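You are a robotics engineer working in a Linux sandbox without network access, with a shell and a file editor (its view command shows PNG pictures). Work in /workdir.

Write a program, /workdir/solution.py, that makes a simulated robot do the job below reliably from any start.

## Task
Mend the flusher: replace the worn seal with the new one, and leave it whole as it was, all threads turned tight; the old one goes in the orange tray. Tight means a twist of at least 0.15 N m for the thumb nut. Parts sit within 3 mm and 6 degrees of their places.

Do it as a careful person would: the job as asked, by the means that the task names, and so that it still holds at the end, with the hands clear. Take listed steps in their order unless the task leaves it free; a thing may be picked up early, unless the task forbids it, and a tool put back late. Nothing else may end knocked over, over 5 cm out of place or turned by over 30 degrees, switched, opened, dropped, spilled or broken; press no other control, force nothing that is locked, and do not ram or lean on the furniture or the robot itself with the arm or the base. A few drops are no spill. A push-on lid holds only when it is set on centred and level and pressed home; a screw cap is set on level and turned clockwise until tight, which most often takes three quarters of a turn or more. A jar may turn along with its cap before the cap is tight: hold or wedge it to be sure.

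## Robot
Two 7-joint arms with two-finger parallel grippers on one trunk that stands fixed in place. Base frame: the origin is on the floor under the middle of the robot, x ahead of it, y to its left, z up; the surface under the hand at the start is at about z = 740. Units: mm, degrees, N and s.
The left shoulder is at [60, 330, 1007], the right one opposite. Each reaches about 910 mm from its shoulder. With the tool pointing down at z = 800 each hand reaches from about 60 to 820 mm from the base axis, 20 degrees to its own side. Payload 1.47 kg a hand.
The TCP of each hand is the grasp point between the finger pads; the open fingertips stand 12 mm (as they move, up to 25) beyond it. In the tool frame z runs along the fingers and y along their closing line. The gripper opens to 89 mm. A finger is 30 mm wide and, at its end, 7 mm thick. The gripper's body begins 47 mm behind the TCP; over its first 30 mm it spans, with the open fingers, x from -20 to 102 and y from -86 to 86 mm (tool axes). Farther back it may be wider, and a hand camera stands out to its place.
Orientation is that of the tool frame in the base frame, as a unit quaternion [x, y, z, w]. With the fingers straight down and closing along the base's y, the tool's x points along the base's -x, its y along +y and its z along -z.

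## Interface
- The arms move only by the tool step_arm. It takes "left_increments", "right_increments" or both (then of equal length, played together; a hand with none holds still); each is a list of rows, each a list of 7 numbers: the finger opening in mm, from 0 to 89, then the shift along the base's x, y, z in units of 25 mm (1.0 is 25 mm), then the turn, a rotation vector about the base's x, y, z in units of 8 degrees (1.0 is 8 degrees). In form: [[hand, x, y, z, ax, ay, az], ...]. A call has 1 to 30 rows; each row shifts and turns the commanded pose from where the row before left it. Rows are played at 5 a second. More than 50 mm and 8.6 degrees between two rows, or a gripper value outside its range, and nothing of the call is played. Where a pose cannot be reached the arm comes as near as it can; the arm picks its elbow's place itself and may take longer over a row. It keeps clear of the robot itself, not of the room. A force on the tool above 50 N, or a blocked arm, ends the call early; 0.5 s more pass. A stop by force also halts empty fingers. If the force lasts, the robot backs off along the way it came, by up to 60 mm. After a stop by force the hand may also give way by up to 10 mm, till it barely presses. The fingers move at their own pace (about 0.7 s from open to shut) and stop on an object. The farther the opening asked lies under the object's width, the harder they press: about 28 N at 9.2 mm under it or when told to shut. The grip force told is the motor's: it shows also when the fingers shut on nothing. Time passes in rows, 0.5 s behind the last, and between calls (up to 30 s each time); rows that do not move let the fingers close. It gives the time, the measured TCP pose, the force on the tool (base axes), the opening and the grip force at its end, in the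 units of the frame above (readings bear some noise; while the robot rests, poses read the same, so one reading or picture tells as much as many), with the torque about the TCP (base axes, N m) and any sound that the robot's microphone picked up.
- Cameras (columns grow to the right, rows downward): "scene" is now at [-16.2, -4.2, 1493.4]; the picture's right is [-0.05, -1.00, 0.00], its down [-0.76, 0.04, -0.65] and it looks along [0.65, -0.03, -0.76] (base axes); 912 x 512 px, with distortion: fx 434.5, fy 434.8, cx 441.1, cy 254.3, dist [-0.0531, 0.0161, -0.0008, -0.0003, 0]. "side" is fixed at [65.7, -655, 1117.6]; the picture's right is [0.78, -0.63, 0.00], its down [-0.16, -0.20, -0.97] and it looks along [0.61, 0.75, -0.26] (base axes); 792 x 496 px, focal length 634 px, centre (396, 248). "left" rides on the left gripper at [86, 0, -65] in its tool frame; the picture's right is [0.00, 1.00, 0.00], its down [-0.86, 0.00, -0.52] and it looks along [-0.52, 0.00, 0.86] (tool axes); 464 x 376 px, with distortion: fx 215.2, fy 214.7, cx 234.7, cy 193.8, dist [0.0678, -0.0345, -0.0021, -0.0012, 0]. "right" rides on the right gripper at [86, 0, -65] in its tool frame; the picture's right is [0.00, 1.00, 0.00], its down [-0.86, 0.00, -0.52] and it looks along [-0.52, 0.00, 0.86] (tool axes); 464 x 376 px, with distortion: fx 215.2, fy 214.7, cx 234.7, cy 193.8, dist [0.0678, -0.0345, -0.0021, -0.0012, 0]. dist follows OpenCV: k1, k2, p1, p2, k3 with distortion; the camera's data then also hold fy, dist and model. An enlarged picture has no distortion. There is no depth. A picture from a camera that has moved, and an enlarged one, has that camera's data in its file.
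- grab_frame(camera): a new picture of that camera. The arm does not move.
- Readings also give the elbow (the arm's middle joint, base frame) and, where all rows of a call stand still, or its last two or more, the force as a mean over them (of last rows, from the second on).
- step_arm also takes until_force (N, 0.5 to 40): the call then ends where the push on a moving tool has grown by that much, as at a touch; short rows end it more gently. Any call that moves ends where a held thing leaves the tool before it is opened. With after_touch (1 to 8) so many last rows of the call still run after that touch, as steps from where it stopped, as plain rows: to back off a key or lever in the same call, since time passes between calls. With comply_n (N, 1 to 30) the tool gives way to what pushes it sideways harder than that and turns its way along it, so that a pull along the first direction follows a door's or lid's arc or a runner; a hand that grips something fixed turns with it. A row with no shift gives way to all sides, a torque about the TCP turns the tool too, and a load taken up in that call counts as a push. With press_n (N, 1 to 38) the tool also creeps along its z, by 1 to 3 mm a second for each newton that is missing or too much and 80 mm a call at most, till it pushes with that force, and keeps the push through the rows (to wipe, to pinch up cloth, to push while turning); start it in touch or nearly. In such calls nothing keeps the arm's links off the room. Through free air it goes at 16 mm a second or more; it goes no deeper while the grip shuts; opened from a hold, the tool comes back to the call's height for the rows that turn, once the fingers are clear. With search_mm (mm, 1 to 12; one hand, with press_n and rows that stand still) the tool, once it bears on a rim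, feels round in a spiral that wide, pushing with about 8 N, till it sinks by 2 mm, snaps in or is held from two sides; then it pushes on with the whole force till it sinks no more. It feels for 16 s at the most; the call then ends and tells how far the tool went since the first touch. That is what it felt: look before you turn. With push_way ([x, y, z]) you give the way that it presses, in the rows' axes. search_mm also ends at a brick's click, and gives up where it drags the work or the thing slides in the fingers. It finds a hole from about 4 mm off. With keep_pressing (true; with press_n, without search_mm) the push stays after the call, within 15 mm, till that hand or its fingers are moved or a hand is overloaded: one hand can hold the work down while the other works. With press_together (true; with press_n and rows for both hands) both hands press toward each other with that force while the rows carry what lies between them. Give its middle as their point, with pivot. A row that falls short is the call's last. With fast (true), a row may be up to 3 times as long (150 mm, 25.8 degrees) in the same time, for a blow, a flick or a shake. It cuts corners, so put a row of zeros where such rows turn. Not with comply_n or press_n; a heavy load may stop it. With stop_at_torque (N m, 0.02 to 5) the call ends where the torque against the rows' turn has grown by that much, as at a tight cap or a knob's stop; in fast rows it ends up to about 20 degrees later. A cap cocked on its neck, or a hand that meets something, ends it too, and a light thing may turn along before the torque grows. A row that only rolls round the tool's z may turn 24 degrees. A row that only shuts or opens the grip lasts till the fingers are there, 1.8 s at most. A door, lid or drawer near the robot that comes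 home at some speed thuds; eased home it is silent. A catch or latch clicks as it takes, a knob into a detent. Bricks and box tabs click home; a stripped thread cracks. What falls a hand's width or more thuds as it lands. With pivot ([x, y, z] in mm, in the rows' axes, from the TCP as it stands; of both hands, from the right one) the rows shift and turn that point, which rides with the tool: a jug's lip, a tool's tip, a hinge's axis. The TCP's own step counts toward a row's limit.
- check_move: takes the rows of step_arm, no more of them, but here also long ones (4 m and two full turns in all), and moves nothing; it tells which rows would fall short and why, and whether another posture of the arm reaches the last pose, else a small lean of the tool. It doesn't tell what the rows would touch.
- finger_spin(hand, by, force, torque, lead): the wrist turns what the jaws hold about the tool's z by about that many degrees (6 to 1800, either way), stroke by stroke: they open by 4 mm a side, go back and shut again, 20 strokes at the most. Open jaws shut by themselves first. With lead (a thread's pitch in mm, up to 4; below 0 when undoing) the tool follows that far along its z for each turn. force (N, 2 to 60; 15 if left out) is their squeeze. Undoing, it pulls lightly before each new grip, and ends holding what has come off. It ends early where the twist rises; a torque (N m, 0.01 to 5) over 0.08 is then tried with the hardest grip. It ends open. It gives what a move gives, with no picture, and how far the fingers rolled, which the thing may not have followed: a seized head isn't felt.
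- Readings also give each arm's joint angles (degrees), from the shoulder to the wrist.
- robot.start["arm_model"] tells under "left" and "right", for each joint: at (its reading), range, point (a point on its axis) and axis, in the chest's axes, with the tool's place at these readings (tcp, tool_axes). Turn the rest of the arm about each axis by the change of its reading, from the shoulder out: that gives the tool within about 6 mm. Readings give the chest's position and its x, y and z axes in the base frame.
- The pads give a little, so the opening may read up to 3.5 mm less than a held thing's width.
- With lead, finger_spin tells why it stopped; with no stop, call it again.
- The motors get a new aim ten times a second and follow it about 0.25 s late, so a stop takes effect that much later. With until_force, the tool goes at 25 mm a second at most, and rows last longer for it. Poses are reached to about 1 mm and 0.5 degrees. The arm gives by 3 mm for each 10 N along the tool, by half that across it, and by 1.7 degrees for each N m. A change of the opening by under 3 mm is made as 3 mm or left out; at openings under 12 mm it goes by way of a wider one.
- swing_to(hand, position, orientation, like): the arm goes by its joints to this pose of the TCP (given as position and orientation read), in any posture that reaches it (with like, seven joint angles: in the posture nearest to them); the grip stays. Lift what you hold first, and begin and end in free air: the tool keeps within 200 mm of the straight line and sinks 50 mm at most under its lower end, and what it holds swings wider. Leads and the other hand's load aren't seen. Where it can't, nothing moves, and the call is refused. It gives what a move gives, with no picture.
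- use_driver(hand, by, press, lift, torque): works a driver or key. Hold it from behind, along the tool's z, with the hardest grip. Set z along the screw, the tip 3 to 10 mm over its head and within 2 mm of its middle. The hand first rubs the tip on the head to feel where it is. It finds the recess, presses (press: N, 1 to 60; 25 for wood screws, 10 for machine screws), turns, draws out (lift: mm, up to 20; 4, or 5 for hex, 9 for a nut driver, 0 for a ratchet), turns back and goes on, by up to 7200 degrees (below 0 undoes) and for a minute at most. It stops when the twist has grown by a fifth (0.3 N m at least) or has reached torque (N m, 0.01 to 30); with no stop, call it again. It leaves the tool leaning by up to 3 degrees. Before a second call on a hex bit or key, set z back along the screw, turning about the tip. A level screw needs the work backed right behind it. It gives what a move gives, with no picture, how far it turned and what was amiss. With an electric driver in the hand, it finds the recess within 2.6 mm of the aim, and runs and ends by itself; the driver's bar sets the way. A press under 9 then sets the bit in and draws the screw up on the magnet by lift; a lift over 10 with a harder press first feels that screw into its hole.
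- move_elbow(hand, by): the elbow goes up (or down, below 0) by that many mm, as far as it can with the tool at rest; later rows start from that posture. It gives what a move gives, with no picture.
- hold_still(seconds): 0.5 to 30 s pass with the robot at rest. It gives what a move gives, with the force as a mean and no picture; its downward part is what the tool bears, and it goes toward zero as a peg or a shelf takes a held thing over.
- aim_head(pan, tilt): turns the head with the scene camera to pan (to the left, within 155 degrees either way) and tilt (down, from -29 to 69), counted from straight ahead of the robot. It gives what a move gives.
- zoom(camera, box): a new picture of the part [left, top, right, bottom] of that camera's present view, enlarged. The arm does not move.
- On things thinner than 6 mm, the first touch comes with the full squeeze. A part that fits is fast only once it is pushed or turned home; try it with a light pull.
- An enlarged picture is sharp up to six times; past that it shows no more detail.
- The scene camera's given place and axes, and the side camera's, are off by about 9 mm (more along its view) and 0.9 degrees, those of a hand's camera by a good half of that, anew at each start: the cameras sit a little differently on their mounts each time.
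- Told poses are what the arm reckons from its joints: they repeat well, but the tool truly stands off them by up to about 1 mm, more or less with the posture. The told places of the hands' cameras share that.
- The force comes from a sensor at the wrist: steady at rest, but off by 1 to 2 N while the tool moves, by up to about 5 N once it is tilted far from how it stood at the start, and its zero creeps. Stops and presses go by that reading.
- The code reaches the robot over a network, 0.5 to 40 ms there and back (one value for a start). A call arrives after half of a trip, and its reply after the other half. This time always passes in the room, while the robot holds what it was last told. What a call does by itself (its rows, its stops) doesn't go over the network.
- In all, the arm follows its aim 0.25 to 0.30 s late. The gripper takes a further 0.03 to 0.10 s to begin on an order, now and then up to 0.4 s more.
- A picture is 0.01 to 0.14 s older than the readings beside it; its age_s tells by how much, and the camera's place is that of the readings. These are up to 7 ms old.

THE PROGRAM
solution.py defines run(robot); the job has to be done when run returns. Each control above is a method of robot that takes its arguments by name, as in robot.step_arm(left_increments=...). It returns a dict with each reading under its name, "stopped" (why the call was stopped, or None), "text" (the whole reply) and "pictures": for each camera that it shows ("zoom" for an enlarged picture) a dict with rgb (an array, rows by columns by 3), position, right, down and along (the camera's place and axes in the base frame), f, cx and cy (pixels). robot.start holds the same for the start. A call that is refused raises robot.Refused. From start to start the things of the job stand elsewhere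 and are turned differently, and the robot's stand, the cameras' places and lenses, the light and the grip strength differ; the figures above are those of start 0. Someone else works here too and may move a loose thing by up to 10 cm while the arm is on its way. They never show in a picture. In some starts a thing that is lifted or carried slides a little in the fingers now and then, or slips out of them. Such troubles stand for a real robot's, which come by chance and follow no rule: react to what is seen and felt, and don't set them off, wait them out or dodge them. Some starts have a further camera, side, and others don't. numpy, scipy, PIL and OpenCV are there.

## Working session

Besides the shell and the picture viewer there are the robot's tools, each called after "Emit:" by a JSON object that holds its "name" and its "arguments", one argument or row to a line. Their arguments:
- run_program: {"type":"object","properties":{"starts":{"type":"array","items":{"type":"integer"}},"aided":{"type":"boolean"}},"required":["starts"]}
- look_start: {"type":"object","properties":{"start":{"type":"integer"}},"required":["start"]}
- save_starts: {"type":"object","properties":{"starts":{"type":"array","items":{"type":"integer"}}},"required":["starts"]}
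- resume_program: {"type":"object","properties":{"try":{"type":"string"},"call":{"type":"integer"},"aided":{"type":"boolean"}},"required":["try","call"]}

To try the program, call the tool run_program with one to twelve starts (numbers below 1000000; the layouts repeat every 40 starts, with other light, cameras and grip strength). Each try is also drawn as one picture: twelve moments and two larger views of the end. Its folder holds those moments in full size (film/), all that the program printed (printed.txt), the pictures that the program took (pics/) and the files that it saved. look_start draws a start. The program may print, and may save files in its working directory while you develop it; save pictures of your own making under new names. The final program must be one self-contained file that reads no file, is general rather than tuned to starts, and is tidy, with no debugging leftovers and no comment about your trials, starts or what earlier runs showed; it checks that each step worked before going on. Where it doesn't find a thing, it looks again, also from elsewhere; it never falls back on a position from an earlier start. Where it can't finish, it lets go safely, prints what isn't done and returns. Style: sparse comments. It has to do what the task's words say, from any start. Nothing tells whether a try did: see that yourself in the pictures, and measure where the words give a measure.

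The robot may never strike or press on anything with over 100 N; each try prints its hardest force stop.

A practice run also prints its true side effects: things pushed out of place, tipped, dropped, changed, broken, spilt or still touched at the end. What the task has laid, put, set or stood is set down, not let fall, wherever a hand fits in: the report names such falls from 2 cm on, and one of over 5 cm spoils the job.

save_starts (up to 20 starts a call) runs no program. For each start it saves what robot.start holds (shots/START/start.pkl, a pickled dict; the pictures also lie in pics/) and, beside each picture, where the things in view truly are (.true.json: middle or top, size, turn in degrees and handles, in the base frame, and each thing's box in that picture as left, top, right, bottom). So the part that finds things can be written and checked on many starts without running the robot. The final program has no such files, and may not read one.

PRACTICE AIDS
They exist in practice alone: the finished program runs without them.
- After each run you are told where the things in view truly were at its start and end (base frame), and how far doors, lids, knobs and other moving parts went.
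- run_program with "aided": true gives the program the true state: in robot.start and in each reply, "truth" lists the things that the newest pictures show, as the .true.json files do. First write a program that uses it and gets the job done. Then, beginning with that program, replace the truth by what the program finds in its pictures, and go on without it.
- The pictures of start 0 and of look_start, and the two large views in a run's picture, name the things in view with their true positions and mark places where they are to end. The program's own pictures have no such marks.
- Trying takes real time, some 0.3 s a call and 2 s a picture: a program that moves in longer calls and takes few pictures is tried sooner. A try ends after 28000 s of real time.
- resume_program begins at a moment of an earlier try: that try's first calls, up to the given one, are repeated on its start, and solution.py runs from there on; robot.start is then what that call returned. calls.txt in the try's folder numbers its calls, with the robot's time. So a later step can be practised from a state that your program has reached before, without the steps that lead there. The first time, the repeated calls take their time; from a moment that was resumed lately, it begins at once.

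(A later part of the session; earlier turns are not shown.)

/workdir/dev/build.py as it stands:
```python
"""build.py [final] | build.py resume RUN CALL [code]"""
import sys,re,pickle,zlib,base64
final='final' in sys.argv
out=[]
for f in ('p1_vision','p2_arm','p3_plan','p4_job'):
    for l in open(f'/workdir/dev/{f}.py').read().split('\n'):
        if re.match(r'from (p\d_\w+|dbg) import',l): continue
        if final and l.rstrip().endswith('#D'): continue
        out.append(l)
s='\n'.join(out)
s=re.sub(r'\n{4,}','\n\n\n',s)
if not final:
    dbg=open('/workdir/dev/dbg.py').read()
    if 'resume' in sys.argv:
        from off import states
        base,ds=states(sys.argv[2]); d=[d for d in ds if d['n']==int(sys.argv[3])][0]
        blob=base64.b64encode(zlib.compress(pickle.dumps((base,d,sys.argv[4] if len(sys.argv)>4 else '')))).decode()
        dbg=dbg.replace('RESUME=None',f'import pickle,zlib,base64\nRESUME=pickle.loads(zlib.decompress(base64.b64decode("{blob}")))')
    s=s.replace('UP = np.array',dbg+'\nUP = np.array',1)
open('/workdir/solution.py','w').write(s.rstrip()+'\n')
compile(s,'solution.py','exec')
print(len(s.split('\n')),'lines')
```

```bash
cd /workdir/dev; sed -n 400,790p p4_job.py
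```

```text
        arm.part, arm.hold, part.checked = part, part.held_at(arm.told, base, axis), True
        log("  grip", part.name, arm.width, arm.force)  #D
        arm.check_hold()

    def slide(self, arm, z, slack, pushes):
        """Moves the held part along the rod till the TCP is at z, giving way sideways each time it rubs."""
        for force, step in pushes:
            if arm.feel(Pose(at(arm.aim.place, z), arm.aim.axes), force, step):
                return True
            log("   rubs", arm.part.name, round(z - arm.aim.place[2], 1), arm.force - slack)  #D
            arm.play(Pose(arm.aim.place + np.clip(0.4 * at(arm.force - slack, 0), -0.7, 0.7), arm.aim.axes), 1.0)
        return False

    def take_off(self, arm, part):
        pose = self.over_part(arm, part)
        if part is self.cap:
            pose = Pose(pose.place + part.offset, pose.axes)
        self.reach_down(arm, raised(pose, part.rests), part)
        part.fast, slack = False, arm.force
        if part is self.nut:
            self.unscrew(pose)
        else:
            self.close_on(arm, part, self.flusher + part.offset + part.rests * UP)
        self.stack.remove(part)
        if part not in (self.cap, self.nut):
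            arm.play(pose_for(arm.hold, at(self.flusher, arm.held()[0][2]), heading_of(pose)), 1.0)
        forces = (25, 35) if part is self.cap else (5, 5, 6, 6, 7, 8, 8, 9)
        if not self.slide(arm, pose.place[2] + part.clear, slack, [(force, 5.0) for force in forces]):
            self.leave_on_rod(arm)
            raise Trouble(f"the {part.name} sticks on the rod")

    def leave_on_rod(self, arm):
        part = arm.part
        part.rests, part.checked, part.fast = max(arm.held()[0][2] - TABLE, part.home), False, False
        self.stack.append(part)
        arm.let_go(part.width + 16)
        self.withdraw(arm)

    def stroke(self, pose, way, **options):
        """Turns the open hand back, then the nut by one stroke (way 1 is clockwise), about the wrist's middle."""
        arm, nut = self.arm, self.nut
        for swing in (0, way * STROKE / 2):
            arm.move(Pose(pose.place + nut.rests * UP, turn(swing * UP) @ tool(arm.heading(self.flusher))))
        arm.spin(by=way * STROKE, lead=way * PITCH, **options)
        nut.rests = float(np.clip(nut.rests - way * PITCH * STROKE / 360, nut.home, nut.home + THREAD))

    def unscrew(self, pose):
        arm, nut = self.arm, self.nut
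        for _ in range(30):
            if nut.rests >= nut.home + THREAD - 0.3 or "come off" in arm.stopped:
                self.close_on(arm, nut, self.flusher + (arm.told.place[2] - pose.place[2]) * UP)
                if arm.feel(raised(arm.aim, 7), 3, 1.4):
                    return
                arm.let_go(nut.width + 16)
            self.stroke(pose, -1, force=30)
        raise Trouble("the thumb nut doesn't come off")

    def snug(self):
        """The last degrees, pressing down so that the flusher doesn't turn along; gives the twist reached."""
        arm = self.arm
        arm.move(Pose(arm.aim.place, turn(15 * UP) @ tool(arm.heading(self.flusher))))
        slack, twists = arm.torque[2], []
        arm.grip(0)
        arm.play(raised(arm.aim, -3.5), 1.2)
        while len(twists) < 34 and sum(twists[-3:]) < 3 * 2 * TIGHT:
            arm.play(Pose(arm.aim.place, turn(-1.2 * UP) @ arm.aim.axes), 1.0)
            twists.append(arm.torque[2] - slack)
        log("  snug", [int(100 * t) for t in twists], arm.force, arm.width)  #D
        arm.play(raised(arm.aim, 3.5), 2.0)
        arm.grip(self.nut.width + 16)
        return np.convolve(twists, np.ones(3) / 3).max()

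    def tighten(self):
        arm, nut = self.arm, self.nut
        pose = self.over_part(arm, nut)
        self.reach_down(arm, raised(pose, nut.rests), nut)
        twists = [0.0]
        for _ in range(int((nut.rests - nut.home) / PITCH * 360 / STROKE) + 6):
            self.stroke(pose, 1, torque=TIGHT)
            if arm.stopped:
                twists.append(self.snug())
            if twists[-1] > 1.6 * TIGHT or sum(twist > 1.25 * TIGHT for twist in twists) > 1:
                break
        self.withdraw(arm)
        self.over_part(arm, nut)
        if nut.rests > nut.home + 3.5 or max(twists) < 1.25 * TIGHT:
            raise Trouble("the thumb nut isn't tight")
        nut.rests, nut.fast = nut.home, True

    def thread(self, arm, pose, entry):
        """Lowers the held part past the height at which it has to find a hole or a shaft; gives the pose that did it."""
        for hop in HOPS:
            aim = Pose(pose.place + hop, pose.axes)
            arm.feel(raised(aim, entry + 2), 6)
            if arm.feel(raised(aim, entry - 5), 4, 1.2):
                return aim
            level = arm.aim.place[2] - pose.place[2]
            log("   caught", arm.part.name, round(level - entry, 1), hop, arm.told.place - arm.aim.place, arm.force)  #D
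            if level < entry - 1.7 and (arm.part is self.cap or arm.feel(raised(aim, entry - 5), 8, 1.2)):
                return aim
            arm.feel(raised(aim, max(level, entry) + 2), 8)
        arm.feel(raised(pose, arm.part.clear), 8)
        raise Trouble(f"the {arm.part.name} doesn't go on")

    def suits(self, arm, part, hold):
        """Whether the part can be put where it belongs when it is held like that."""
        if part is self.worn:
            return self.over_tray(arm, hold) is not None
        room = self.room(arm, ["flusher"], part.width + 16)
        return (-12 < tilt_of(hold.axis) < max(part.tilts) + 15
                and room.choose([hold], self.flusher, (part.home, ROD + 12))[1] is not None)

    def put_on(self, part):
        arm = self.arm
        end = part.home + THREAD * (part is self.nut)
        for _ in range(3):
            pose = self.over_flusher(arm, [arm.hold], part, (end, ROD + 12), ROD + 12, part.shape.radius + 10)[1]
            if not self.sight_hold(arm):
                break
        if not part.checked:
            raise Trouble(f"the {part.name} can't be made out in the hand")
        pose = pose_for(arm.hold, self.flusher, heading_of(pose))
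        arm.move(raised(pose, ROD + 18), 20.0)
        slack = arm.force
        for entry in part.entries:
            pose = self.thread(arm, pose, entry)
        if part is self.cap:
            arm.feel(raised(pose, end - 12), 22, 1.2)
        elif self.slide(arm, pose.place[2] + end + 4, slack, [(5, 5.0), (6, 5.0), (7, 3.0), (9, 2.0), (11, 2.0)]):
            arm.feel(raised(arm.aim, -10), 4, 1.2)
        log("   on", part.name, round(arm.told.place[2] - pose.place[2] - end, 1), arm.force)  #D
        self.leave_on_rod(arm)

    def press_cap(self):
        arm, cap = self.arm, self.cap
        if cap.rests != cap.home:
            pose = self.over_part(arm, cap)
            pose = raised(Pose(pose.place + cap.offset, pose.axes), cap.gripped)
            arm.grip(0)
            arm.move(raised(pose, cap.rests + 6), 20.0)
            arm.feel(raised(pose, cap.home - 20), 22, 1.2)
            self.withdraw(arm)
            self.over_part(arm, cap)
        cap.fast = cap.rests == cap.home
        if not cap.fast:
            raise Trouble("the rod cap isn't home")

    # ------------------------------------------------------------ on the table

    def free_spots(self, arms, wide):
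        """Free places on the table, first those with room round them, near the flusher and handy for the arms."""
        places, edge = self.table
        gaps = cKDTree(np.vstack(self.things() + self.bad_spots)[:, :2]).query(places[:, :2])[0]
        cost = np.linalg.norm(places - self.flusher, axis=1) - np.minimum(edge, 110)
        cost -= 2 * np.minimum(gaps, 200 if wide else 90)
        for arm in arms:
            away = np.linalg.norm((places - arm.shoulder)[:, :2], axis=1)
            cost += 3 * np.abs(away - np.clip(away, *((455, 500) if wide else (330, 600))))
        free = (edge > 45) & (gaps > 55)
        return places[free][np.argsort(cost[free])]

    def park(self, arm, taker):
        """Puts what the arm holds on the table, where the taker can get it and, if need be, right it."""
        part = arm.part
        stance, askew = part.stance(arm.hold)
        room, unfit = self.room(arm, opening=part.width + 16), []
        for place in self.free_spots({arm, taker}, askew or abs(tilt_of(stance.axis) - 10) > 40 or part.shape is SEAL):
            if any(apart(place, p) < 50 for p in unfit):
                continue
            pose = room.choose([stance], place, (0, HOVER))[1]
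            if pose is None or room.clearance(pose) < 12:
                continue
            part.put(pose, arm.hold, TABLE)
            grasp = next(self.grasps(taker, part), None)
            if grasp and part.askew_after(grasp) < max(askew, 1) and self.room(arm).path(arm.aim, raised(pose, 35)):
                self.travel(arm, raised(pose, 35))
                self.set_down(arm, place)
                return
            unfit.append(place)
        raise Trouble(f"there is no room for the {part.name}")

    def set_down(self, arm, place):
        part = arm.part
        self.sight_hold(arm)
        pose = pose_for(part.stance(arm.hold)[0], place, heading_of(arm.aim))
        arm.move(raised(pose, 30), 20.0)
        touched = not (arm.feel(raised(pose, 13), 4) and arm.feel(raised(pose, -14), 3, 1.2))
        log("  down", part.name, round(arm.aim.place[2] - pose.place[2], 1), arm.force)  #D
        if not touched or arm.aim.place[2] - pose.place[2] > 17:
            self.bad_spots.append(place[None])
            arm.feel(raised(pose, 35), 4)
            raise Trouble(f"there is no flat top under the {part.name}")
        part.put(arm.told, arm.hold, place[2])
        arm.let_go(part.width + 14)
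        arm.move(raised(arm.aim, HOVER), 15.0)
        self.sight_part(arm, part)

    def grasps(self, arm, part):
        """Poses in which the arm can take a loose part, the best first."""
        room = self.room(arm, [part, *self.trays_at(part.base, TRAY.radius)], part.width + 16)
        if lean(part.axis) > 20:
            poses = (pose for pose in part.righting_grasps(arm.heading(part.base))
                     if min(room.clearance(raised(pose, z)) for z in (0, HOVER / 2, HOVER)) > 2)
        else:
            holds = part.holds(part.floor() < TABLE + 8)
            good = [hold for hold in holds if self.suits(arm, part, hold)]
            poses = (room.choose(some, part.base, (0, HOVER))[1] for some in (good, *([hold] for hold in holds)))
        return filter(None, poses)

    def way_to(self, part, arms):
        """The first of the arms that can get to a loose part, and its grasp."""
        return next(((arm, pose) for arm in arms for pose in self.grasps(arm, part)
                     if self.room(arm).path(arm.aim, raised(pose, HOVER)) is not None), (None, None))

    def feel_floor(self, arm, pose, seal):
        """A seal is too flat to be taken by sight alone: the fingertips feel for what it lies on."""
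        self.reach_down(arm, raised(pose, 6), seal)
        if arm.feel(raised(pose, -11), 3, 1.2):
            raise Trouble(f"there is no flat top under the {seal.name}")
        tip = arm.told.place + arm.told.axes @ low_corner(tilt_of(UP @ pose.axes), arm.width)
        error = tip[2] - seal.base[2]
        log("  floor", round(error, 1), arm.force)  #D
        seal.base = seal.base + error * UP
        arm.move(raised(pose, error), 10.0)

    def pick(self, part, arms):
        for _ in range(4):
            before, (arm, pose) = part.base, self.way_to(part, arms)
            if arm is None:
                raise Trouble(f"the {part.name} is out of reach")
            if not arm.calibrated:
                part.base = self.calibrate(arm, part.shape, before, part.axis)
                if part.base is None:
                    part.lose(before)
                return
            arm.opening, axis = part.width + 16, part.axis
            self.travel(arm, raised(pose, HOVER))
            self.sight_part(arm, part)
            if np.linalg.norm(part.base - before) < 4 and axis @ part.axis > 0.998:
                pose = Pose(pose.place + part.base - before, pose.axes)
                if part.shape is SEAL and part.floor() < TABLE + 8:
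                    self.feel_floor(arm, pose, part)
                else:
                    self.reach_down(arm, pose, part)
                self.close_on(arm, part, part.base, part.axis)
                arm.move(raised(arm.aim, 30), 10.0)
                return
        raise Trouble(f"the {part.name} doesn't hold still")

    def over_tray(self, arm, hold):
        room = self.room(arm, ["tray", self.worn], self.worn.width + 14)
        return room.choose([self.worn.stance(hold)[0]], self.tray, (0, 90))[1]

    def by_tray(self):
        return sorted(self.arms, key=lambda arm: apart(arm.shoulder, self.tray))

    def discard(self, arm):
        for _ in range(4):
            before, pose = self.tray, self.over_tray(arm, arm.hold)
            if pose is None or self.room(arm).path(arm.aim, raised(pose, 90)) is None:
                self.park(arm, self.by_tray()[0])
                return
            self.travel(arm, raised(pose, 90))
            place, whole = tray_in(arm.look(), before, 110)
            log("  tray", whole, place is not None and err("orange tray", place))  #D
            if place is None:
                places = (tray_in(view, spot, 110)[0] for spot, view in self.overviews(before))
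                place = next((place for place in places if place is not None), None)
            if place is None:
                break
            self.tray = place
            if whole and apart(before, place) < 15:
                self.set_down(arm, place if self.over_tray(arm, arm.hold) else before)
                place, whole = tray_in(arm.look(), before, 110)
                if whole:
                    self.tray = place
                return
        raise Trouble("the orange tray can't be found")

    # ------------------------------------------------------------ the order of work

    def remover(self):
        """The arm to take the worn seal off with: if there is one, that which can also reach the tray."""
        for arm in (self.arm, self.other(self.arm)):
            room = self.room(arm, ["flusher"], self.worn.width + 16)
            hold = room.choose(self.worn.holds(), self.flusher, (self.worn.home, self.worn.clear))[0]
            if hold and self.suits(arm, self.worn, hold):
                return arm
        return self.arm

    def step(self):
        """Does the next thing that is due; tells whether there was one."""
        save_state(self)  #D
        holder = next((a for a in self.arms if a.part), None)
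        missing = [p for p in self.loose() if p.base is None]
        top = self.stack[-1] if self.stack else None
        arm = self.remover() if top is self.worn else self.arm
        in_order = self.stack == self.wanted[:len(self.stack)]
        due = self.wanted[len(self.stack)] if in_order and top is not self.cap else None
        if arm is None:
            self.survey()
        elif not arm.calibrated:
            self.meet_flusher(arm)
        elif holder and holder.fell_short:
            self.park(holder, holder)
        elif holder and holder.part is self.worn:
            self.discard(holder)
        elif holder is arm and arm.part is due and due.checked and self.discarded() and self.suits(arm, due, arm.hold):
            self.put_on(due)
        elif holder:
            self.park(holder, arm)
        elif top and not top.checked:
            self.over_part(arm, top)
        elif missing:
            self.seek(missing[0])
        elif not in_order:
            self.take_off(arm, top)
        elif not self.discarded():
            self.pick(self.worn, self.by_tray())
        elif top is self.nut and not top.fast and top.rests < top.home + THREAD + 3:
            self.tighten()
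        elif top is self.cap and not top.fast:
            self.press_cap()
        elif top and top.rests != top.home:
            self.take_off(arm, top)
        elif due:
            self.pick(due, [arm, self.other(arm)])
        else:
            return False
        return True

    def work(self):
        troubles = []
        for _ in range(120):
            try:
                if not self.step():
                    return
            except (Trouble, self.robot.Refused) as trouble:
                log("TROUBLE", trouble)  #D
                print("Trouble:", trouble)  #D
                troubles.append(str(trouble))
                if troubles.count(str(trouble)) > (5 if isinstance(trouble, Lost) else 2):
                    raise
                for arm in self.arms:
                    if self.arm and not arm.part:
                        self.withdraw(arm)
        raise Trouble("the work doesn't get on")

    def let_go_safely(self, arm):
        if arm.part and apart(arm.held()[0], self.flusher) < 5:
            arm.feel(raised(arm.aim, -ROD), 4)
            self.leave_on_rod(arm)
        elif arm.part:
            self.park(arm, arm)

    def finish(self):
        """Empties the hands and takes them away."""
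        for arm in self.arms if self.arm else []:
            for action in (self.let_go_safely, self.lower_and_open, self.withdraw, self.give_way):
                try:
                    action(arm)
                except (Trouble, self.robot.Refused) as trouble:
                    print(f"While clearing the {arm.side} hand: {trouble}.")

    def lower_and_open(self, arm):
        if arm.part:
            arm.feel(Pose(at(arm.aim.place, TABLE), arm.aim.axes), 4)
            arm.let_go(arm.part.width + 16)

    def undone(self):
        items = [] if self.tray is not None and self.discarded() else ["the worn seal isn't in the orange tray"]
        items += [f"the {p.name} isn't in its place" for p in self.wanted
                  if p not in self.stack or not p.checked or p.rests != p.home]
        return items + ["the thumb nut isn't tight"] * (self.nut in self.stack and not self.nut.fast)


def run(robot):
    robot = Spy(robot)  #D
    job = Job(robot)
    restore(job, globals())  #D
    try:
        job.work()
    except (Trouble, robot.Refused) as trouble:
        print(f"Stopped: {trouble}.")
    job.finish()
    for item in job.undone():
        print(f"Not done: {item}.")
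```

```bash
cd /workdir/dev; python3 build.py; cat dbg.py | head -80; cat summ.py
```

```text
1697 lines
import numpy as np, time
np.set_printoptions(precision=1,suppress=True,linewidth=250)
S={'t':0,'truth':{},'n':0,'t0':time.time(),'lines':[]}
def log(*a):
    S['lines'].append(' '.join([f"[{S['n']} {S['t']:.0f}s]"]+[str(x).replace('array','').replace('np.float64','') for x in a]))
    with open('log.txt','a') as f: f.write(S['lines'][-1]+'\n')
def err(name,p,part=None):
    t=S['truth'].get(name)
    if t is None: return f'at {np.round(p,1)}'
    c=np.array(t.get('centre',t.get('top')),float)
    if part is not None: c[2]-=part.shape.height/2
    d=np.array(p)-c
    return f"err {np.round(d if part is not None else d[:2],1)}"+(f" tilt {t['tilt']}" if t.get('tilt') else '')
class Spy:
    def __init__(s,r):
        s.r=r; s.start=RESUME[0]['start'] if RESUME else r.start; s.Refused=r.Refused; s.note(r.start)
    def note(s,r):
        S['t']=r.get('time_s',S['t'])
        for t in r.get('truth',[]) or []: S['truth'][t['name']]=t
    def __getattr__(s,n):
        f=getattr(s.r,n)
        def g(**k):
            r=f(**k); S['n']+=1; s.note(r)
            extra=[l for l in r['text'].split('\n') if l.strip() and not l.startswith(('left_','right_','chest','head','time_s','stopped')) and 'allow a turn' not in l]
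            if n not in('zoom','grab_frame','aim_head'):
                h=k.get('hand') or ('left' if 'left_increments' in k else 'right')
                odd=r.get('stopped') and 'until_force' not in k
                if extra or odd or n!='step_arm':
                    log('      #',n,{a:b for a,b in k.items() if not isinstance(b,list)},'|',r.get('stopped'),extra,r[h+'_position'],r[h+'_gripper_width'],np.round(r[h+'_joint angles']))
                with open('trace.txt','a') as fh:
                    rows=k.get(h+'_increments') or [[0]*7]
                    fh.write(f"{S['n']} {S['t']} {n} {h} n{len(rows)} g{rows[0][0]:.0f} d{np.round(np.sum(rows,0)[1:4]*25,1)} p{r[h+'_position']} F{r[h+'_ft_force']} T{r[h+'_wrist_torque']} w{r[h+'_gripper_width']} j{np.round(r[h+'_joint angles'])} {r.get('stopped')} {extra}\n")
            return r
        return g

def keep(kind,view,**k):
    import pickle
    S['k']=S.get('k',0)+1
    d=dict(kind=kind,n=S['n'],rgb=view.rgb.astype(np.uint8),eye=view.eye,axes=view.axes,f=view.f,c=view.c,dist=view.dist,fingers=view.fingers,load=view.load and ([tuple(d) for d in view.load[0].drums],*view.load[1:]),**k)
    with open('views.pkl','ab') as f: pickle.dump(d,f)

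RESUME=None
def plain(job):
    P=('base','axis','last_seen','rests','offset','checked','fast','strayed')
    return dict(n=S['n'],job={k:getattr(job,k) for k in('flusher','tray','spares','bad_spots','false_finds')},arm=job.arm and job.arm.side,stack=[p.name for p in job.stack],
        parts={p.name:{k:getattr(p,k) for k in P} for p in job.parts},
        arms={a.side:dict(aim=tuple(a.aim),told=tuple(a.told),opening=a.opening,width=a.width,mount=a.mount,calibrated=a.calibrated,part=a.part and a.part.name,hold=a.hold and tuple(a.hold)) for a in job.arms})
def save_state(job):
    import pickle
    if job.arm and not S.get('saved'):
        S['saved']=1
        st=dict(job.robot.start); st.pop('truth',None)
        st['pictures']={k:dict(v,rgb=np.zeros_like(v['rgb'])) for k,v in st['pictures'].items() if k in('left','right')}
        pickle.dump(dict(start=st,table=job.table,leaflet=job.leaflet),open('base.pkl','wb'))
    with open('states.pkl','ab') as f: pickle.dump(plain(job),f)
    log('STEP',[p.name for p in job.stack[-1:]],[a.part.name for a in job.arms if a.part])
def load_state(job,base,d,G):
    by={p.name:p for p in job.parts}
    job.table,job.leaflet=base['table'],base['leaflet']
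    job.__dict__.update(d['job']); job.stack=[by[n] for n in d['stack']]
    for n,v in d['parts'].items(): by[n].__dict__.update(v)
    for a in job.arms:
        v=d['arms'][a.side]; a.__dict__.update(v)
        a.aim,a.told=G['Pose'](*v['aim']),G['Pose'](*v['told']); a.part=by.get(v['part']); a.hold=v['hold'] and G['Hold'](*v['hold'])
        if a.side==d['arm']: job.arm=a
def restore(job,G):
    if RESUME:
        base,d,code=RESUME
        load_state(job,base,d,G); S['n']=d['n']
        r=job.robot.hold_still(seconds=0.5)
        for a in job.arms: a.read(r)
        try: exec(code,dict(G,job=job,arm=job.arm,robot=job.robot))
        except G['Trouble'] as t: log('induced',t)
import json,pickle,glob,numpy as np
for s in range(40):
    try: d=pickle.load(open(f'shots/{s}/start.pkl','rb'))
    except: continue
    th={}
    for f in glob.glob(f'shots/{s}/pics/*.true.json'):
        for t in json.load(open(f))['things']: th[t['name']]=t
    print('==',s,list(d['pictures']),d['left_position'],d['right_position'],d['head pan, tilt'],d['chest position'])
    for n,t in sorted(th.items()): print('   ',n,t.get('centre',t.get('top')),t['size'],t['yaw'],t.get('foot_top_z'))
```

Emit:
{"name": "run_program", "arguments": {
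  "starts": [80,81,82,83,85,86,90,91,96,98,99,100],
  "aided": true
}}

```text
start 80: the program ran to its end; ended at 936 s after 414 calls; force stops 0; side effects: none; picture: runs/026_start80/film.png
truly, at the start (base frame, mm): valve seat middle [621.0, 203.0, 813.0], turned -110.0 degrees; new seal middle [638.0, 368.0, 757.0], turned -81.0 degrees; valve cage middle [621.0, 203.0, 816.0], turned -110.0 degrees; thumb nut middle [621.0, 203.0, 864.0], turned -110.0 degrees; rod cap middle [621.0, 203.0, 884.0], turned -110.0 degrees; worn seal middle [621.0, 203.0, 793.0], turned -110.0 degrees; orange tray top [595.0, -285.0, 744.0], turned -90.0 degrees; spares tray middle [638.0, 368.0, 749.0], turned -81.0 degrees
truly, at the end (base frame, mm): valve seat middle [621.0, 203.0, 813.0], turned -110.0 degrees; new seal middle [621.0, 203.0, 793.0], turned -98.0 degrees; valve cage middle [621.0, 203.0, 816.0], turned -111.0 degrees; thumb nut middle [621.0, 203.0, 864.0], turned -110.0 degrees; rod cap middle [621.0, 203.0, 884.0], turned -112.0 degrees; worn seal middle [598.0, -283.0, 747.0], turned -147.0 degrees; orange tray top [595.0, -285.0, 744.0], turned -90.0 degrees

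start 81: the program ran to its end; ended at 920 s after 416 calls; force stops 0; side effects: none; picture: runs/026_start81/film.png
truly, at the start (base frame, mm): valve seat middle [580.0, 204.0, 813.0], turned -86.0 degrees; new seal middle [621.0, 348.0, 757.0], turned -99.0 degrees; valve cage middle [580.0, 204.0, 816.0], turned -86.0 degrees; thumb nut middle [580.0, 204.0, 864.0], turned -86.0 degrees; rod cap middle [580.0, 204.0, 884.0], turned -86.0 degrees; worn seal middle [580.0, 204.0, 793.0], turned -86.0 degrees; orange tray top [596.0, -309.0, 744.0], turned -98.0 degrees
truly, at the end (base frame, mm): valve seat middle [580.0, 204.0, 813.0], turned -87.0 degrees; new seal middle [579.0, 204.0, 793.0], turned -118.0 degrees; valve cage middle [579.0, 205.0, 816.0], turned -86.0 degrees; thumb nut middle [580.0, 204.0, 864.0], turned -96.0 degrees; rod cap middle [580.0, 204.0, 884.0], turned -80.0 degrees; worn seal middle [595.0, -306.0, 747.0], turned -121.0 degrees; orange tray top [597.0, -310.0, 744.0], turned -98.0 degrees
Trouble: the rod cap has left the hand

start 82: the program ran to its end; ended at 899 s after 400 calls; force stops 0; side effects: none; picture: runs/026_start82/film.png
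truly, at the start (base frame, mm): valve seat middle [513.0, 275.0, 813.0], turned -137.0 degrees; new seal middle [640.0, 441.0, 757.0], turned -93.0 degrees; lift tube middle [513.0, 275.0, 823.0], turned -137.0 degrees; valve cage middle [513.0, 275.0, 816.0], turned -137.0 degrees; thumb nut middle [513.0, 275.0, 864.0], turned -137.0 degrees; rod cap middle [513.0, 275.0, 884.0], turned -137.0 degrees; worn seal middle [513.0, 275.0, 793.0], turned -137.0 degrees; orange tray top [627.0, -190.0, 744.0], turned -98.0 degrees; spares tray middle [640.0, 441.0, 749.0], turned -93.0 degrees
truly, at the end (base frame, mm): valve seat middle [513.0, 275.0, 813.0], turned -139.0 degrees; new seal middle [513.0, 275.0, 793.0], turned -93.0 degrees; lift tube middle [513.0, 276.0, 823.0], turned -140.0 degrees; valve cage middle [513.0, 275.0, 816.0], turned -140.0 degrees; thumb nut middle [513.0, 275.0, 864.0], turned -146.0 degrees; rod cap middle [513.0, 275.0, 884.0], turned -138.0 degrees; worn seal middle [628.0, -187.0, 747.0], turned -175.0 degrees; orange tray top [627.0, -191.0, 744.0], turned -98.0 degrees

start 83: the program ran to its end; ended at 961 s after 446 calls; force stops 0; side effects: none; picture: runs/026_start83/film.png
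truly, at the start (base frame, mm): valve seat middle [493.0, -13.0, 813.0], turned -128.0 degrees; new seal middle [712.0, 362.0, 757.0], turned -103.0 degrees; valve cage middle [493.0, -13.0, 816.0], turned -128.0 degrees; thumb nut middle [493.0, -13.0, 864.0], turned -128.0 degrees; rod cap middle [493.0, -13.0, 884.0], turned -128.0 degrees; worn seal middle [493.0, -13.0, 793.0], turned -128.0 degrees; orange tray top [718.0, -264.0, 744.0], turned -111.0 degrees
truly, at the end (base frame, mm): valve seat middle [493.0, -13.0, 813.0], turned -128.0 degrees; new seal middle [493.0, -14.0, 793.0], turned -146.0 degrees; valve cage middle [493.0, -14.0, 816.0], turned -128.0 degrees; thumb nut middle [493.0, -13.0, 864.0], turned -128.0 degrees; rod cap middle [493.0, -13.0, 884.0], turned -128.0 degrees; worn seal middle [718.0, -262.0, 747.0], turned -159.0 degrees; orange tray top [718.0, -264.0, 744.0], turned -111.0 degrees

start 85: the program ran to its end; ended at 926 s after 421 calls; force stops 0; side effects: none; picture: runs/026_start85/film.png
truly, at the start (base frame, mm): valve seat middle [492.0, 195.0, 813.0], turned -118.0 degrees; new seal middle [669.0, 330.0, 757.0], turned -113.0 degrees; valve cage middle [492.0, 195.0, 816.0], turned -118.0 degrees; thumb nut middle [492.0, 195.0, 864.0], turned -118.0 degrees; rod cap middle [492.0, 195.0, 884.0], turned -118.0 degrees; worn seal middle [492.0, 195.0, 793.0], turned -118.0 degrees; orange tray top [667.0, -206.0, 744.0], turned -116.0 degrees
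truly, at the end (base frame, mm): valve seat middle [491.0, 195.0, 813.0], turned -121.0 degrees; new seal middle [491.0, 195.0, 793.0], turned -114.0 degrees; valve cage middle [491.0, 196.0, 816.0], turned -121.0 degrees; thumb nut middle [491.0, 195.0, 864.0], turned -124.0 degrees; rod cap middle [491.0, 195.0, 884.0], turned -120.0 degrees; worn seal middle [670.0, -203.0, 747.0], turned -147.0 degrees; orange tray top [667.0, -206.0, 744.0], turned -116.0 degrees

start 86: the program ran to its end; ended at 953 s after 418 calls; force stops 0; side effects: none; picture: runs/026_start86/film.png
truly, at the start (base frame, mm): valve seat middle [547.0, 66.0, 813.0], turned -111.0 degrees; new seal middle [738.0, 477.0, 757.0], turned -103.0 degrees; valve cage middle [547.0, 66.0, 816.0], turned -111.0 degrees; thumb nut middle [547.0, 66.0, 864.0], turned -111.0 degrees; rod cap middle [547.0, 66.0, 884.0], turned -111.0 degrees; worn seal middle [547.0, 66.0, 793.0], turned -111.0 degrees; orange tray top [771.0, -133.0, 744.0], turned -103.0 degrees
truly, at the end (base frame, mm): valve seat middle [546.0, 66.0, 813.0], turned -115.0 degrees; new seal middle [547.0, 66.0, 793.0], turned -146.0 degrees; valve cage middle [547.0, 66.0, 816.0], turned -116.0 degrees; thumb nut middle [546.0, 66.0, 864.0], turned -121.0 degrees; rod cap middle [546.0, 66.0, 884.0], turned -109.0 degrees; worn seal middle [771.0, -131.0, 747.0], turned -134.0 degrees; orange tray top [771.0, -133.0, 744.0], turned -103.0 degrees

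start 90: the program ran to its end; ended at 984 s after 439 calls; force stops 0; side effects: none; picture: runs/026_start90/film.png
truly, at the start (base frame, mm): valve seat middle [699.0, -96.0, 813.0], turned 108.0 degrees; new seal middle [742.0, -518.0, 757.0], turned 88.0 degrees; valve cage middle [699.0, -96.0, 816.0], turned 108.0 degrees; thumb nut middle [699.0, -96.0, 864.0], turned 108.0 degrees; rod cap middle [699.0, -96.0, 884.0], turned 108.0 degrees; worn seal middle [699.0, -96.0, 793.0], turned 108.0 degrees; orange tray top [686.0, 121.0, 744.0], turned 100.0 degrees; flusher leaflet middle [443.0, -158.0, 873.0], turned 93.0 degrees
truly, at the end (base frame, mm): valve seat middle [699.0, -97.0, 813.0], turned 108.0 degrees; new seal middle [699.0, -97.0, 793.0], turned 169.0 degrees; float middle [700.0, -96.0, 826.0], turned 88.0 degrees; valve cage middle [700.0, -97.0, 816.0], turned 109.0 degrees; thumb nut middle [699.0, -97.0, 864.0], turned 109.0 degrees; rod cap middle [699.0, -97.0, 884.0], turned 108.0 degrees; worn seal middle [686.0, 127.0, 747.0], turned 140.0 degrees; orange tray top [686.0, 121.0, 744.0], turned 100.0 degrees; flusher leaflet middle [443.0, -158.0, 873.0], turned 93.0 degrees

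start 91: the program ran to its end; ended at 934 s after 435 calls; force stops 0; side effects: none; picture: runs/026_start91/film.png
truly, at the start (base frame, mm): valve seat middle [534.0, 312.0, 813.0], turned -97.0 degrees; new seal middle [634.0, 464.0, 757.0], turned -115.0 degrees; valve cage middle [534.0, 312.0, 816.0], turned -97.0 degrees; thumb nut middle [534.0, 312.0, 864.0], turned -97.0 degrees; rod cap middle [534.0, 312.0, 884.0], turned -97.0 degrees; worn seal middle [534.0, 312.0, 793.0], turned -97.0 degrees; orange tray top [653.0, -105.0, 744.0], turned -116.0 degrees; scrap tray middle [653.0, -105.0, 752.0], turned -116.0 degrees
truly, at the end (base frame, mm): valve seat middle [534.0, 312.0, 813.0], turned -100.0 degrees; new seal middle [533.0, 312.0, 793.0], turned -113.0 degrees; valve cage middle [533.0, 312.0, 816.0], turned -104.0 degrees; thumb nut middle [534.0, 312.0, 864.0], turned -91.0 degrees; rod cap middle [534.0, 312.0, 884.0], turned -100.0 degrees; worn seal middle [653.0, -103.0, 747.0], turned -133.0 degrees; orange tray top [653.0, -105.0, 744.0], turned -116.0 degrees

start 96: the program ran to its end; ended at 955 s after 466 calls; force stops 0; side effects: none; picture: runs/026_start96/film.png
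truly, at the start (base frame, mm): valve seat middle [708.0, 109.0, 813.0], turned -106.0 degrees; new seal middle [695.0, 432.0, 757.0], turned -98.0 degrees; valve cage middle [708.0, 109.0, 816.0], turned -106.0 degrees; thumb nut middle [708.0, 109.0, 864.0], turned -106.0 degrees; rod cap middle [708.0, 109.0, 884.0], turned -106.0 degrees; worn seal middle [708.0, 109.0, 793.0], turned -106.0 degrees; orange tray top [750.0, -143.0, 744.0], turned -61.0 degrees
truly, at the end (base frame, mm): valve seat middle [707.0, 110.0, 813.0], turned -106.0 degrees; new seal middle [707.0, 110.0, 793.0], turned -126.0 degrees; valve cage middle [707.0, 110.0, 816.0], turned -106.0 degrees; thumb nut middle [707.0, 110.0, 864.0], turned -107.0 degrees; rod cap middle [707.0, 110.0, 884.0], turned -125.0 degrees; worn seal middle [750.0, -141.0, 747.0], turned -119.0 degrees; orange tray top [750.0, -143.0, 744.0], turned -61.0 degrees
Trouble: the lift tube isn't where it was

start 98: the program ran to its end; ended at 918 s after 410 calls; force stops 0; side effects: none; picture: runs/026_start98/film.png
truly, at the start (base frame, mm): valve seat middle [501.0, 102.0, 813.0], turned -134.0 degrees; new seal middle [688.0, 492.0, 757.0], turned -99.0 degrees; valve cage middle [501.0, 102.0, 816.0], turned -134.0 degrees; thumb nut middle [501.0, 102.0, 864.0], turned -134.0 degrees; rod cap middle [501.0, 102.0, 884.0], turned -134.0 degrees; worn seal middle [501.0, 102.0, 793.0], turned -134.0 degrees; orange tray top [693.0, -163.0, 744.0], turned -62.0 degrees; scrap tray middle [693.0, -163.0, 752.0], turned -62.0 degrees
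truly, at the end (base frame, mm): valve seat middle [500.0, 102.0, 813.0], turned -134.0 degrees; new seal middle [501.0, 102.0, 793.0], turned -140.0 degrees; valve cage middle [501.0, 103.0, 816.0], turned -134.0 degrees; thumb nut middle [500.0, 102.0, 864.0], turned -139.0 degrees; rod cap middle [500.0, 102.0, 884.0], turned -133.0 degrees; worn seal middle [693.0, -161.0, 747.0], turned -127.0 degrees; orange tray top [693.0, -162.0, 744.0], turned -62.0 degrees
Trouble: the new seal isn't where it was

start 99: the program ran to its end; ended at 947 s after 445 calls; force stops 0; side effects: none; picture: runs/026_start99/film.png
truly, at the start (base frame, mm): valve seat middle [525.0, 265.0, 813.0], turned -138.0 degrees; new seal middle [644.0, 464.0, 757.0], turned -98.0 degrees; valve cage middle [525.0, 265.0, 816.0], turned -138.0 degrees; thumb nut middle [525.0, 265.0, 864.0], turned -138.0 degrees; rod cap middle [525.0, 265.0, 884.0], turned -138.0 degrees; worn seal middle [525.0, 265.0, 793.0], turned -138.0 degrees; orange tray top [700.0, -169.0, 744.0], turned -73.0 degrees; spares tray middle [644.0, 464.0, 749.0], turned -98.0 degrees; scrap tray middle [700.0, -169.0, 752.0], turned -73.0 degrees
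truly, at the end (base frame, mm): valve seat middle [525.0, 265.0, 813.0], turned -139.0 degrees; new seal middle [525.0, 264.0, 793.0], turned -118.0 degrees; valve cage middle [525.0, 265.0, 816.0], turned -139.0 degrees; thumb nut middle [525.0, 265.0, 864.0], turned -140.0 degrees; rod cap middle [525.0, 265.0, 884.0], turned -139.0 degrees; worn seal middle [701.0, -167.0, 747.0], turned -169.0 degrees; orange tray top [700.0, -169.0, 744.0], turned -73.0 degrees

start 100: the program ran to its end; ended at 906 s after 405 calls; force stops 0; side effects: none; picture: runs/026_start100/film.png
truly, at the start (base frame, mm): valve seat middle [696.0, 130.0, 813.0], turned -56.0 degrees; new seal middle [690.0, 357.0, 757.0], turned -85.0 degrees; lift tube middle [696.0, 130.0, 823.0], turned -56.0 degrees; valve cage middle [696.0, 130.0, 816.0], turned -56.0 degrees; thumb nut middle [696.0, 130.0, 864.0], turned -56.0 degrees; rod cap middle [696.0, 130.0, 884.0], turned -56.0 degrees; worn seal middle [696.0, 130.0, 793.0], turned -56.0 degrees; orange tray top [647.0, -239.0, 744.0], turned -75.0 degrees; spares tray middle [690.0, 357.0, 749.0], turned -85.0 degrees
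truly, at the end (base frame, mm): valve seat middle [696.0, 130.0, 813.0], turned -56.0 degrees; new seal middle [695.0, 130.0, 793.0], turned -105.0 degrees; lift tube middle [695.0, 130.0, 823.0], turned -55.0 degrees; valve cage middle [695.0, 130.0, 816.0], turned -56.0 degrees; thumb nut middle [696.0, 130.0, 864.0], turned -63.0 degrees; rod cap middle [696.0, 130.0, 884.0], turned -75.0 degrees; worn seal middle [647.0, -235.0, 747.0], turned -80.0 degrees; orange tray top [647.0, -239.0, 744.0], turned -75.0 degrees
```

```bash
cd /workdir/runs; for d in 026_*; do echo "== $d: caught $(grep -c caught $d/log.txt) rubs $(grep -c rubs $d/log.txt) slid $(grep -c SLID $d/log.txt) short $(grep -c 'fell short' $d/trace.txt) swings $(grep -c swing_to $d/trace.txt) snugs $(grep -c snug $d/log.txt) away $(grep -c AWAY $d/log.txt)"; grep TROUBLE $d/log.txt; grep snug $d/log.txt | sed 's/.*snug//' | awk '{print substr($0, length($0)-60)}'; done
```

```text
== 026_start100: caught 0 rubs 1 slid 1 short 0 swings 3 snugs 1 away 2
10, 13, 15, 21, 19, 21, 23, 26, 35, 35] [ 0.9 -0.3  3. ] 28.7
== 026_start80: caught 6 rubs 8 slid 1 short 0 swings 3 snugs 1 away 2
 [0, 16, 19, 34, 38] [ 0.7 -0.8  3. ] 28.4
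== 026_start81: caught 2 rubs 2 slid 2 short 0 swings 3 snugs 1 away 2
[385 873s] TROUBLE the rod cap has left the hand
13, 20, 16, 20, 22, 22, 20, 26, 33, 31] [ 1.4 -0.7  4.3] 28.8
== 026_start82: caught 1 rubs 2 slid 0 short 0 swings 4 snugs 1 away 2
 [11, 7, 8, 5, -3, 11, 22, 28, 23, 43] [-0.8 -0.4  5.3] 28.8
== 026_start83: caught 1 rubs 5 slid 0 short 0 swings 3 snugs 1 away 2
, 11, 10, 6, 0, 13, 17, 28, 30, 26, 37] [-1.5 -0.7  5.3] 28.3
== 026_start85: caught 5 rubs 4 slid 1 short 0 swings 4 snugs 1 away 2
0, 12, 6, 6, 3, -4, 12, 24, 35, 28, 44] [-1.4 -0.5  5.5] 28.9
== 026_start86: caught 4 rubs 2 slid 0 short 0 swings 3 snugs 1 away 2
 [23, 27, 30, 21, 36, 37] [-1.7  1.4  4.9] 29.2
== 026_start90: caught 3 rubs 3 slid 0 short 0 swings 3 snugs 1 away 2
, -1, 4, -2, 1, 10, 12, 13, 31, 36, 40] [ 0.3 -0.3  4.5] 28.8
== 026_start91: caught 15 rubs 4 slid 1 short 0 swings 3 snugs 1 away 2
 [33, 28, 35] [-0.8 -0.9  5.7] 29.6
== 026_start96: caught 11 rubs 6 slid 4 short 0 swings 3 snugs 1 away 4
[242 538s] TROUBLE the lift tube isn't where it was
, 5, 4, -8, -1, 10, 15, 23, 28, 30, 35] [-1.1  1.   3.7] 28.9
== 026_start98: caught 2 rubs 2 slid 1 short 0 swings 3 snugs 1 away 2
[185 468s] TROUBLE the new seal isn't where it was
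11, 18, 22, 21, 24, 16, 25, 34, 28, 37] [ 0.3 -1.2  4.4] 28.9
== 026_start99: caught 11 rubs 4 slid 0 short 0 swings 3 snugs 1 away 2
 8, 8, 6, -1, 0, 6, 3, 24, 18, 31, 31, 25] [0.8 0.2 3.2] 28.9
```

```bash
cd /workdir/runs; cat 026_start81/printed.txt | head; grep -h "  down" 026_*/log.txt | awk '{print $4,$5,$6}' | sort | awk '{k=$1" "$2; if($1=="float"){k=$1; v=$2}else v=$3; if(!(k in mn)||v<mn[k])mn[k]=v; if(!(k in mx)||v>mx[k])mx[k]=v} END{for(k in mn)print k,mn[k],mx[k]}'; grep -h -i "sound\|thud\|click\|crack" 026_*/trace.txt | sed 's/.*\[\x27/ /' | sort | uniq -c | sort -rn | head
```

```text
Trouble: the rod cap has left the hand
lift tube -0.2 0.4
valve cage -0.4 0.4
thumb nut -0.5 0.8
rod cap -0.2 0.3
worn seal 5.5 9.2
float -0.4 0.3
```

```bash
cd /workdir/runs; for s in 91 96 99 80; do echo == $s; grep -E "caught|  hold|  rod|   on " 026_start$s/log.txt | awk '/hold/{h=$0} /  rod/{r=$0} /caught/{if(h!=""){print substr(r,1,120); print substr(h,1,190); h=""}; print substr($0,1,100)}' | head -24; done
```

```text
== 91
[193 476s]   rod 0.74 [0.1 0.8 0. ] err [-0.9 -0.6]
[194 476s]   hold new seal 0.6 [ 0. -0.  0.] | 0.6 [-0.2  0.   0.2] [ 0.4 -0.1  0.3]  true err [-0.2 -1.1  2.7] tilt 4
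[197 480s]    caught new seal 2.0 [0. 0. 0.] [ 1.2 -0.1  0. ] [3.5 0.2 0.3]
[200 483s]    caught new seal 3.6 [0.6 0.7 0. ] [-0.6 -0.4 -0.1] [ 0.3 -0.7  0. ]
[203 486s]    caught new seal 2.4 [-0.5  0.7  0. ] [1. 0. 0.] [ 4.  -1.1  0.5]
[206 488s]    caught new seal 3.7 [-0.9 -0.2  0. ] [-0.1 -0.1  0. ] [ 0.4 -0.6  0.2]
[209 491s]    caught new seal 3.6 [-0.  -0.9  0. ] [-0.5 -0.5 -0. ] [ 0.9 -0.7 -0.4]
[212 494s]    caught new seal 2.2 [ 0.8 -0.3  0. ] [ 0.2 -0.1  0. ] [ 1.8  0.4 -0.5]
[215 497s]    caught new seal 2.8 [-0.4  1.8  0. ] [ 0.6 -0.8  0. ] [ 3.6 -1.1 -0.1]
[218 499s]    caught new seal 3.8 [-1.5  1.   0. ] [-0.1 -0.3  0. ] [ 0.8 -0.7  0.2]
[221 502s]    caught new seal 3.8 [-1.8 -0.4  0. ] [-0.  -0.3  0. ] [ 0.3 -0.7 -0.6]
[224 505s]    caught new seal 3.8 [-1.  -1.5  0. ] [-0.5 -0.7  0. ] [ 0.5 -0.4 -0.2]
[227 508s]    caught new seal 4.0 [ 0.4 -1.8  0. ] [-0.4 -0.7 -0. ] [ 0.8 -0.8  0. ]
[230 512s]    caught new seal 2.3 [ 1.5 -1.   0. ] [0.8 0.2 0.1] [ 1.4  0.1 -0.6]
[233 515s]    caught new seal -4.3 [1.8 0.4 0. ] [-0.  -0.4  0. ] [ 1.7 -0.3 -2. ]
[334 662s]   rod 0.77 [ 0.3 -0.5  0. ] err [-0.9 -0.6]
[335 662s]   hold thumb nut 0.66 [ 1.3 -0.2  0. ] | 0.67 [ 1.1 -0.2  0.1] [ 0.3 -0.1  0. ]  true err [-1.2 -0.2  0.6]
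[338 667s]    caught thumb nut -1.8 [0. 0. 0.] [0.1 0.1 0. ] [ 1.5  0.2 -0.4]
[419 909s]   rod 0.64 [0.5 0.1 0. ] err [-1.4 -0.4]
[420 909s]   hold rod cap 0.62 [ 1.1 -0.2 -0. ] | 0.67 [ 2.5 -0.1 -1. ] [-0.7 -0.3  0. ]  true err [-1.  -0.8  0.1]
[423 914s]    caught rod cap -1.9 [0. 0. 0.] [0.3 0.2 0. ] [ 1.3 -0.6  0.3]
== 96
[193 473s]   rod 0.77 [0.3 0.9 0. ] err [-1.3  1.3]
[194 473s]   hold new seal 0.62 [0. 0. 0.] | 0.61 [ 0. -0.  0.] [0.  0.1 0. ]  true err [-0.5  0.7  1.9] tilt 4
[197 477s]    caught new seal 0.9 [0. 0. 0.] [ 0.5 -1.1  0. ] [ 1.  -1.7  0.7]
[200 480s]    caught new seal 1.0 [0.6 0.7 0. ] [ 0.8 -1.7  0. ] [ 1.1 -1.8  0.7]
[203 485s]    caught new seal 1.1 [-0.5  0.7  0. ] [0. 0. 0.] [ 2.4 -0.5  1.4]
[206 487s]    caught new seal 3.1 [-0.9 -0.2  0. ] [-1.3  1.3  0. ] [0.3 0.5 1.1]
[209 491s]    caught new seal 3.2 [-0.  -0.9  0. ] [-0.5  1.4 -0.1] [0.5 0.1 0.7]
[212 494s]    caught new seal 3.1 [ 0.8 -0.3  0. ] [-0.7  1.   0. ] [0.5 0.2 0.9]
[215 497s]    caught new seal 3.2 [-0.4  1.8  0. ] [-0.6  1.2  0. ] [-0.1  0.2  0.7]
[218 500s]    caught new seal 3.4 [-1.5  1.   0. ] [-0.8  1.5  0. ] [0.6 0.6 0.8]
[221 502s]    caught new seal 3.0 [-1.8 -0.4  0. ] [-0.7  1.7  0. ] [0.3 0.3 0.8]
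[224 505s]    caught new seal 3.1 [-1.  -1.5  0. ] [0. 0. 0.] [0.8 0.  0.9]
[306 622s]   rod 0.63 [ 0.4 -0.1  0. ] err [-0.5  1.3]
[307 622s]   hold valve cage 0.77 [1.4 0.4 0.3] | 0.79 [1.4 0.6 0.4] [-0.  -0.3 -0. ]  true err [-1.2  0.5 -0.9]
[314 634s]    caught valve cage -2.4 [0. 0. 0.] [ 0.1 -1.1  0. ] [ 0.6 -0.3  0.6]
== 99
[215 520s]   rod 0.67 [-0.3 -0.   0. ] err [ 0.4 -0.3]
[216 520s]   hold lift tube 0.55 [-1.2 -0.5 -0. ] | 0.57 [-0.9 -0.4 -0.2] [-0.  -0.3  0. ]  true err [ 0.7 -0.2  0.6]
[219 524s]    caught lift tube -2.4 [0. 0. 0.] [-0.6  1.1  0. ] [-0.6 -0.1 -0.2]
[238 554s]   rod 0.73 [ 0.1 -0.2  0. ] err [ 0.1 -0. ]
[239 554s]   hold float 0.68 [-1.5 -0.6 -0.1] | 0.69 [-1.4 -0.5 -0.3] [ 0.  -0.2  0. ]  true err [0.3 0.1 0.5]
[244 562s]    caught float -2.7 [0. 0. 0.] [0.3 0.3 0. ] [-0.8 -0.2  0.2]
[263 585s]   rod 0.69 [ 0.  -0.1  0. ] err [ 0.4 -0.1]
[264 585s]   hold valve cage 0.67 [-1.3 -0.5 -0.2] | 0.75 [-1.1 -0.1 -0.3] [-0.1 -0.5  0. ]  true err [0.4 0.4 0.2]
[271 596s]    caught valve cage -2.1 [0. 0. 0.] [-0.8  0.7  0. ] [-1.2 -0.4 -0.2]
[290 623s]   rod 0.71 [-0.  0.  0.] err [ 0.2 -0.4]
[291 623s]   hold thumb nut 0.6 [-1.2 -0.6 -0.1] | 0.61 [-1.1 -0.5 -0.2] [ 0.1 -0.3  0. ]  true err [ 0.3 -0.3  0.2]
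[294 628s]    caught thumb nut -1.8 [0. 0. 0.] [-0.4  1.1  0. ] [-0.9 -0.2  0.3]
[408 898s]   rod 0.71 [-0.7 -0.   0. ] err [ 0.5 -0.5]
[409 898s]   hold rod cap 0.59 [-1.2 -0.5 -0. ] | 0.63 [ 0.1 -0.4 -0.9] [-0.9 -0.3  0. ]  true err [ 0.9 -0.  -0.2]
[412 902s]    caught rod cap -1.0 [0. 0. 0.] [0.6 1.1 0. ] [-0.6  0.   0.3]
[415 906s]    caught rod cap -0.5 [0.6 0.7 0. ] [0.4 0.3 0. ] [-0.7  0.   0.2]
[418 909s]    caught rod cap -1.6 [-0.5  0.7  0. ] [0.2 0.1 0. ] [-0.5 -0.1  0.6]
[421 912s]    caught rod cap -1.4 [-0.9 -0.2  0. ] [0.7 0.6 0. ] [-0.3  0.3  0.2]
[424 915s]    caught rod cap -0.6 [-0.  -0.9  0. ] [0.3 0.6 0. ] [-0.1  0.5  0.3]
[427 919s]    caught rod cap 0.1 [ 0.8 -0.3  0. ] [0.8 0.6 0. ] [ 0.  -0.2  0.5]
[430 922s]    caught rod cap -1.2 [-0.4  1.8  0. ] [0.1 0.3 0. ] [-0.3 -0.7  0.1]
== 80
[192 489s]   rod 0.75 [0.4 0.8 0. ] err [0.7 0.7]
[193 489s]   hold new seal 0.53 [-0.8  0.  -0.4] | 0.7 [-2.3  0.   1. ] [2.7 0.1 2. ]  true err [0.7 0.2 0.4] tilt 1
[196 493s]    caught new seal -2.0 [0. 0. 0.] [-0.1  0.1  0. ] [ 0.  -1.1  1.1]
[224 540s]   rod 0.72 [-0.3 -0.1  0. ] err [0.3 0.8]
[225 540s]   hold lift tube 0.54 [-1.4  0.1 -0. ] | 0.56 [-1.4 -0.1 -0.1] [-0.   0.4  0. ]  true err [ 0.1  0.7 -0.4]
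[228 544s]    caught lift tube -1.6 [0. 0. 0.] [-0.2 -0.6  0. ] [-0.5 -0.6 -0.1]
[231 548s]    caught lift tube -1.2 [0.6 0.7 0. ] [-0.  -0.5  0. ] [-0.6 -0.7 -0.1]
[276 608s]   rod 0.61 [-0.4  0.   0. ] err [0.3 0.7]
[277 608s]   hold valve cage 0.74 [-0.6  0.1 -0.1] | 0.76 [-0.4  0.2 -0.3] [-0.1 -0.1  0. ]  true err [ 0.2  0.2 -0.4]
[284 620s]    caught valve cage -2.4 [0. 0. 0.] [-0.7 -0.1  0. ] [-0.8 -0.1 -0.7]
[303 647s]   rod 0.66 [-0.1  0.1  0. ] err [0.6 0.6]
[304 647s]   hold thumb nut 0.6 [-1.9  0.1 -0.1] | 0.61 [-1.7  0.1 -0.3] [-0.   0.1  0. ]  true err [ 0.3 -0.1 -0.5]
[307 652s]    caught thumb nut -1.7 [0. 0. 0.] [-0.6 -0.   0. ] [-0.2 -0.4  0.2]
[398 906s]   rod 0.67 [-0.2 -0.3  0. ] err [0.4 0.5]
[399 906s]   hold rod cap 0.59 [-1.5  0.1 -0.1] | 0.65 [-0.1  0.1 -1.1] [-1.   0.4  0. ]  true err [ 0.2  0.9 -0.4]
[402 911s]    caught rod cap -1.9 [0. 0. 0.] [-1.1 -0.6  0. ] [-0.2 -0.5  0.3]
```

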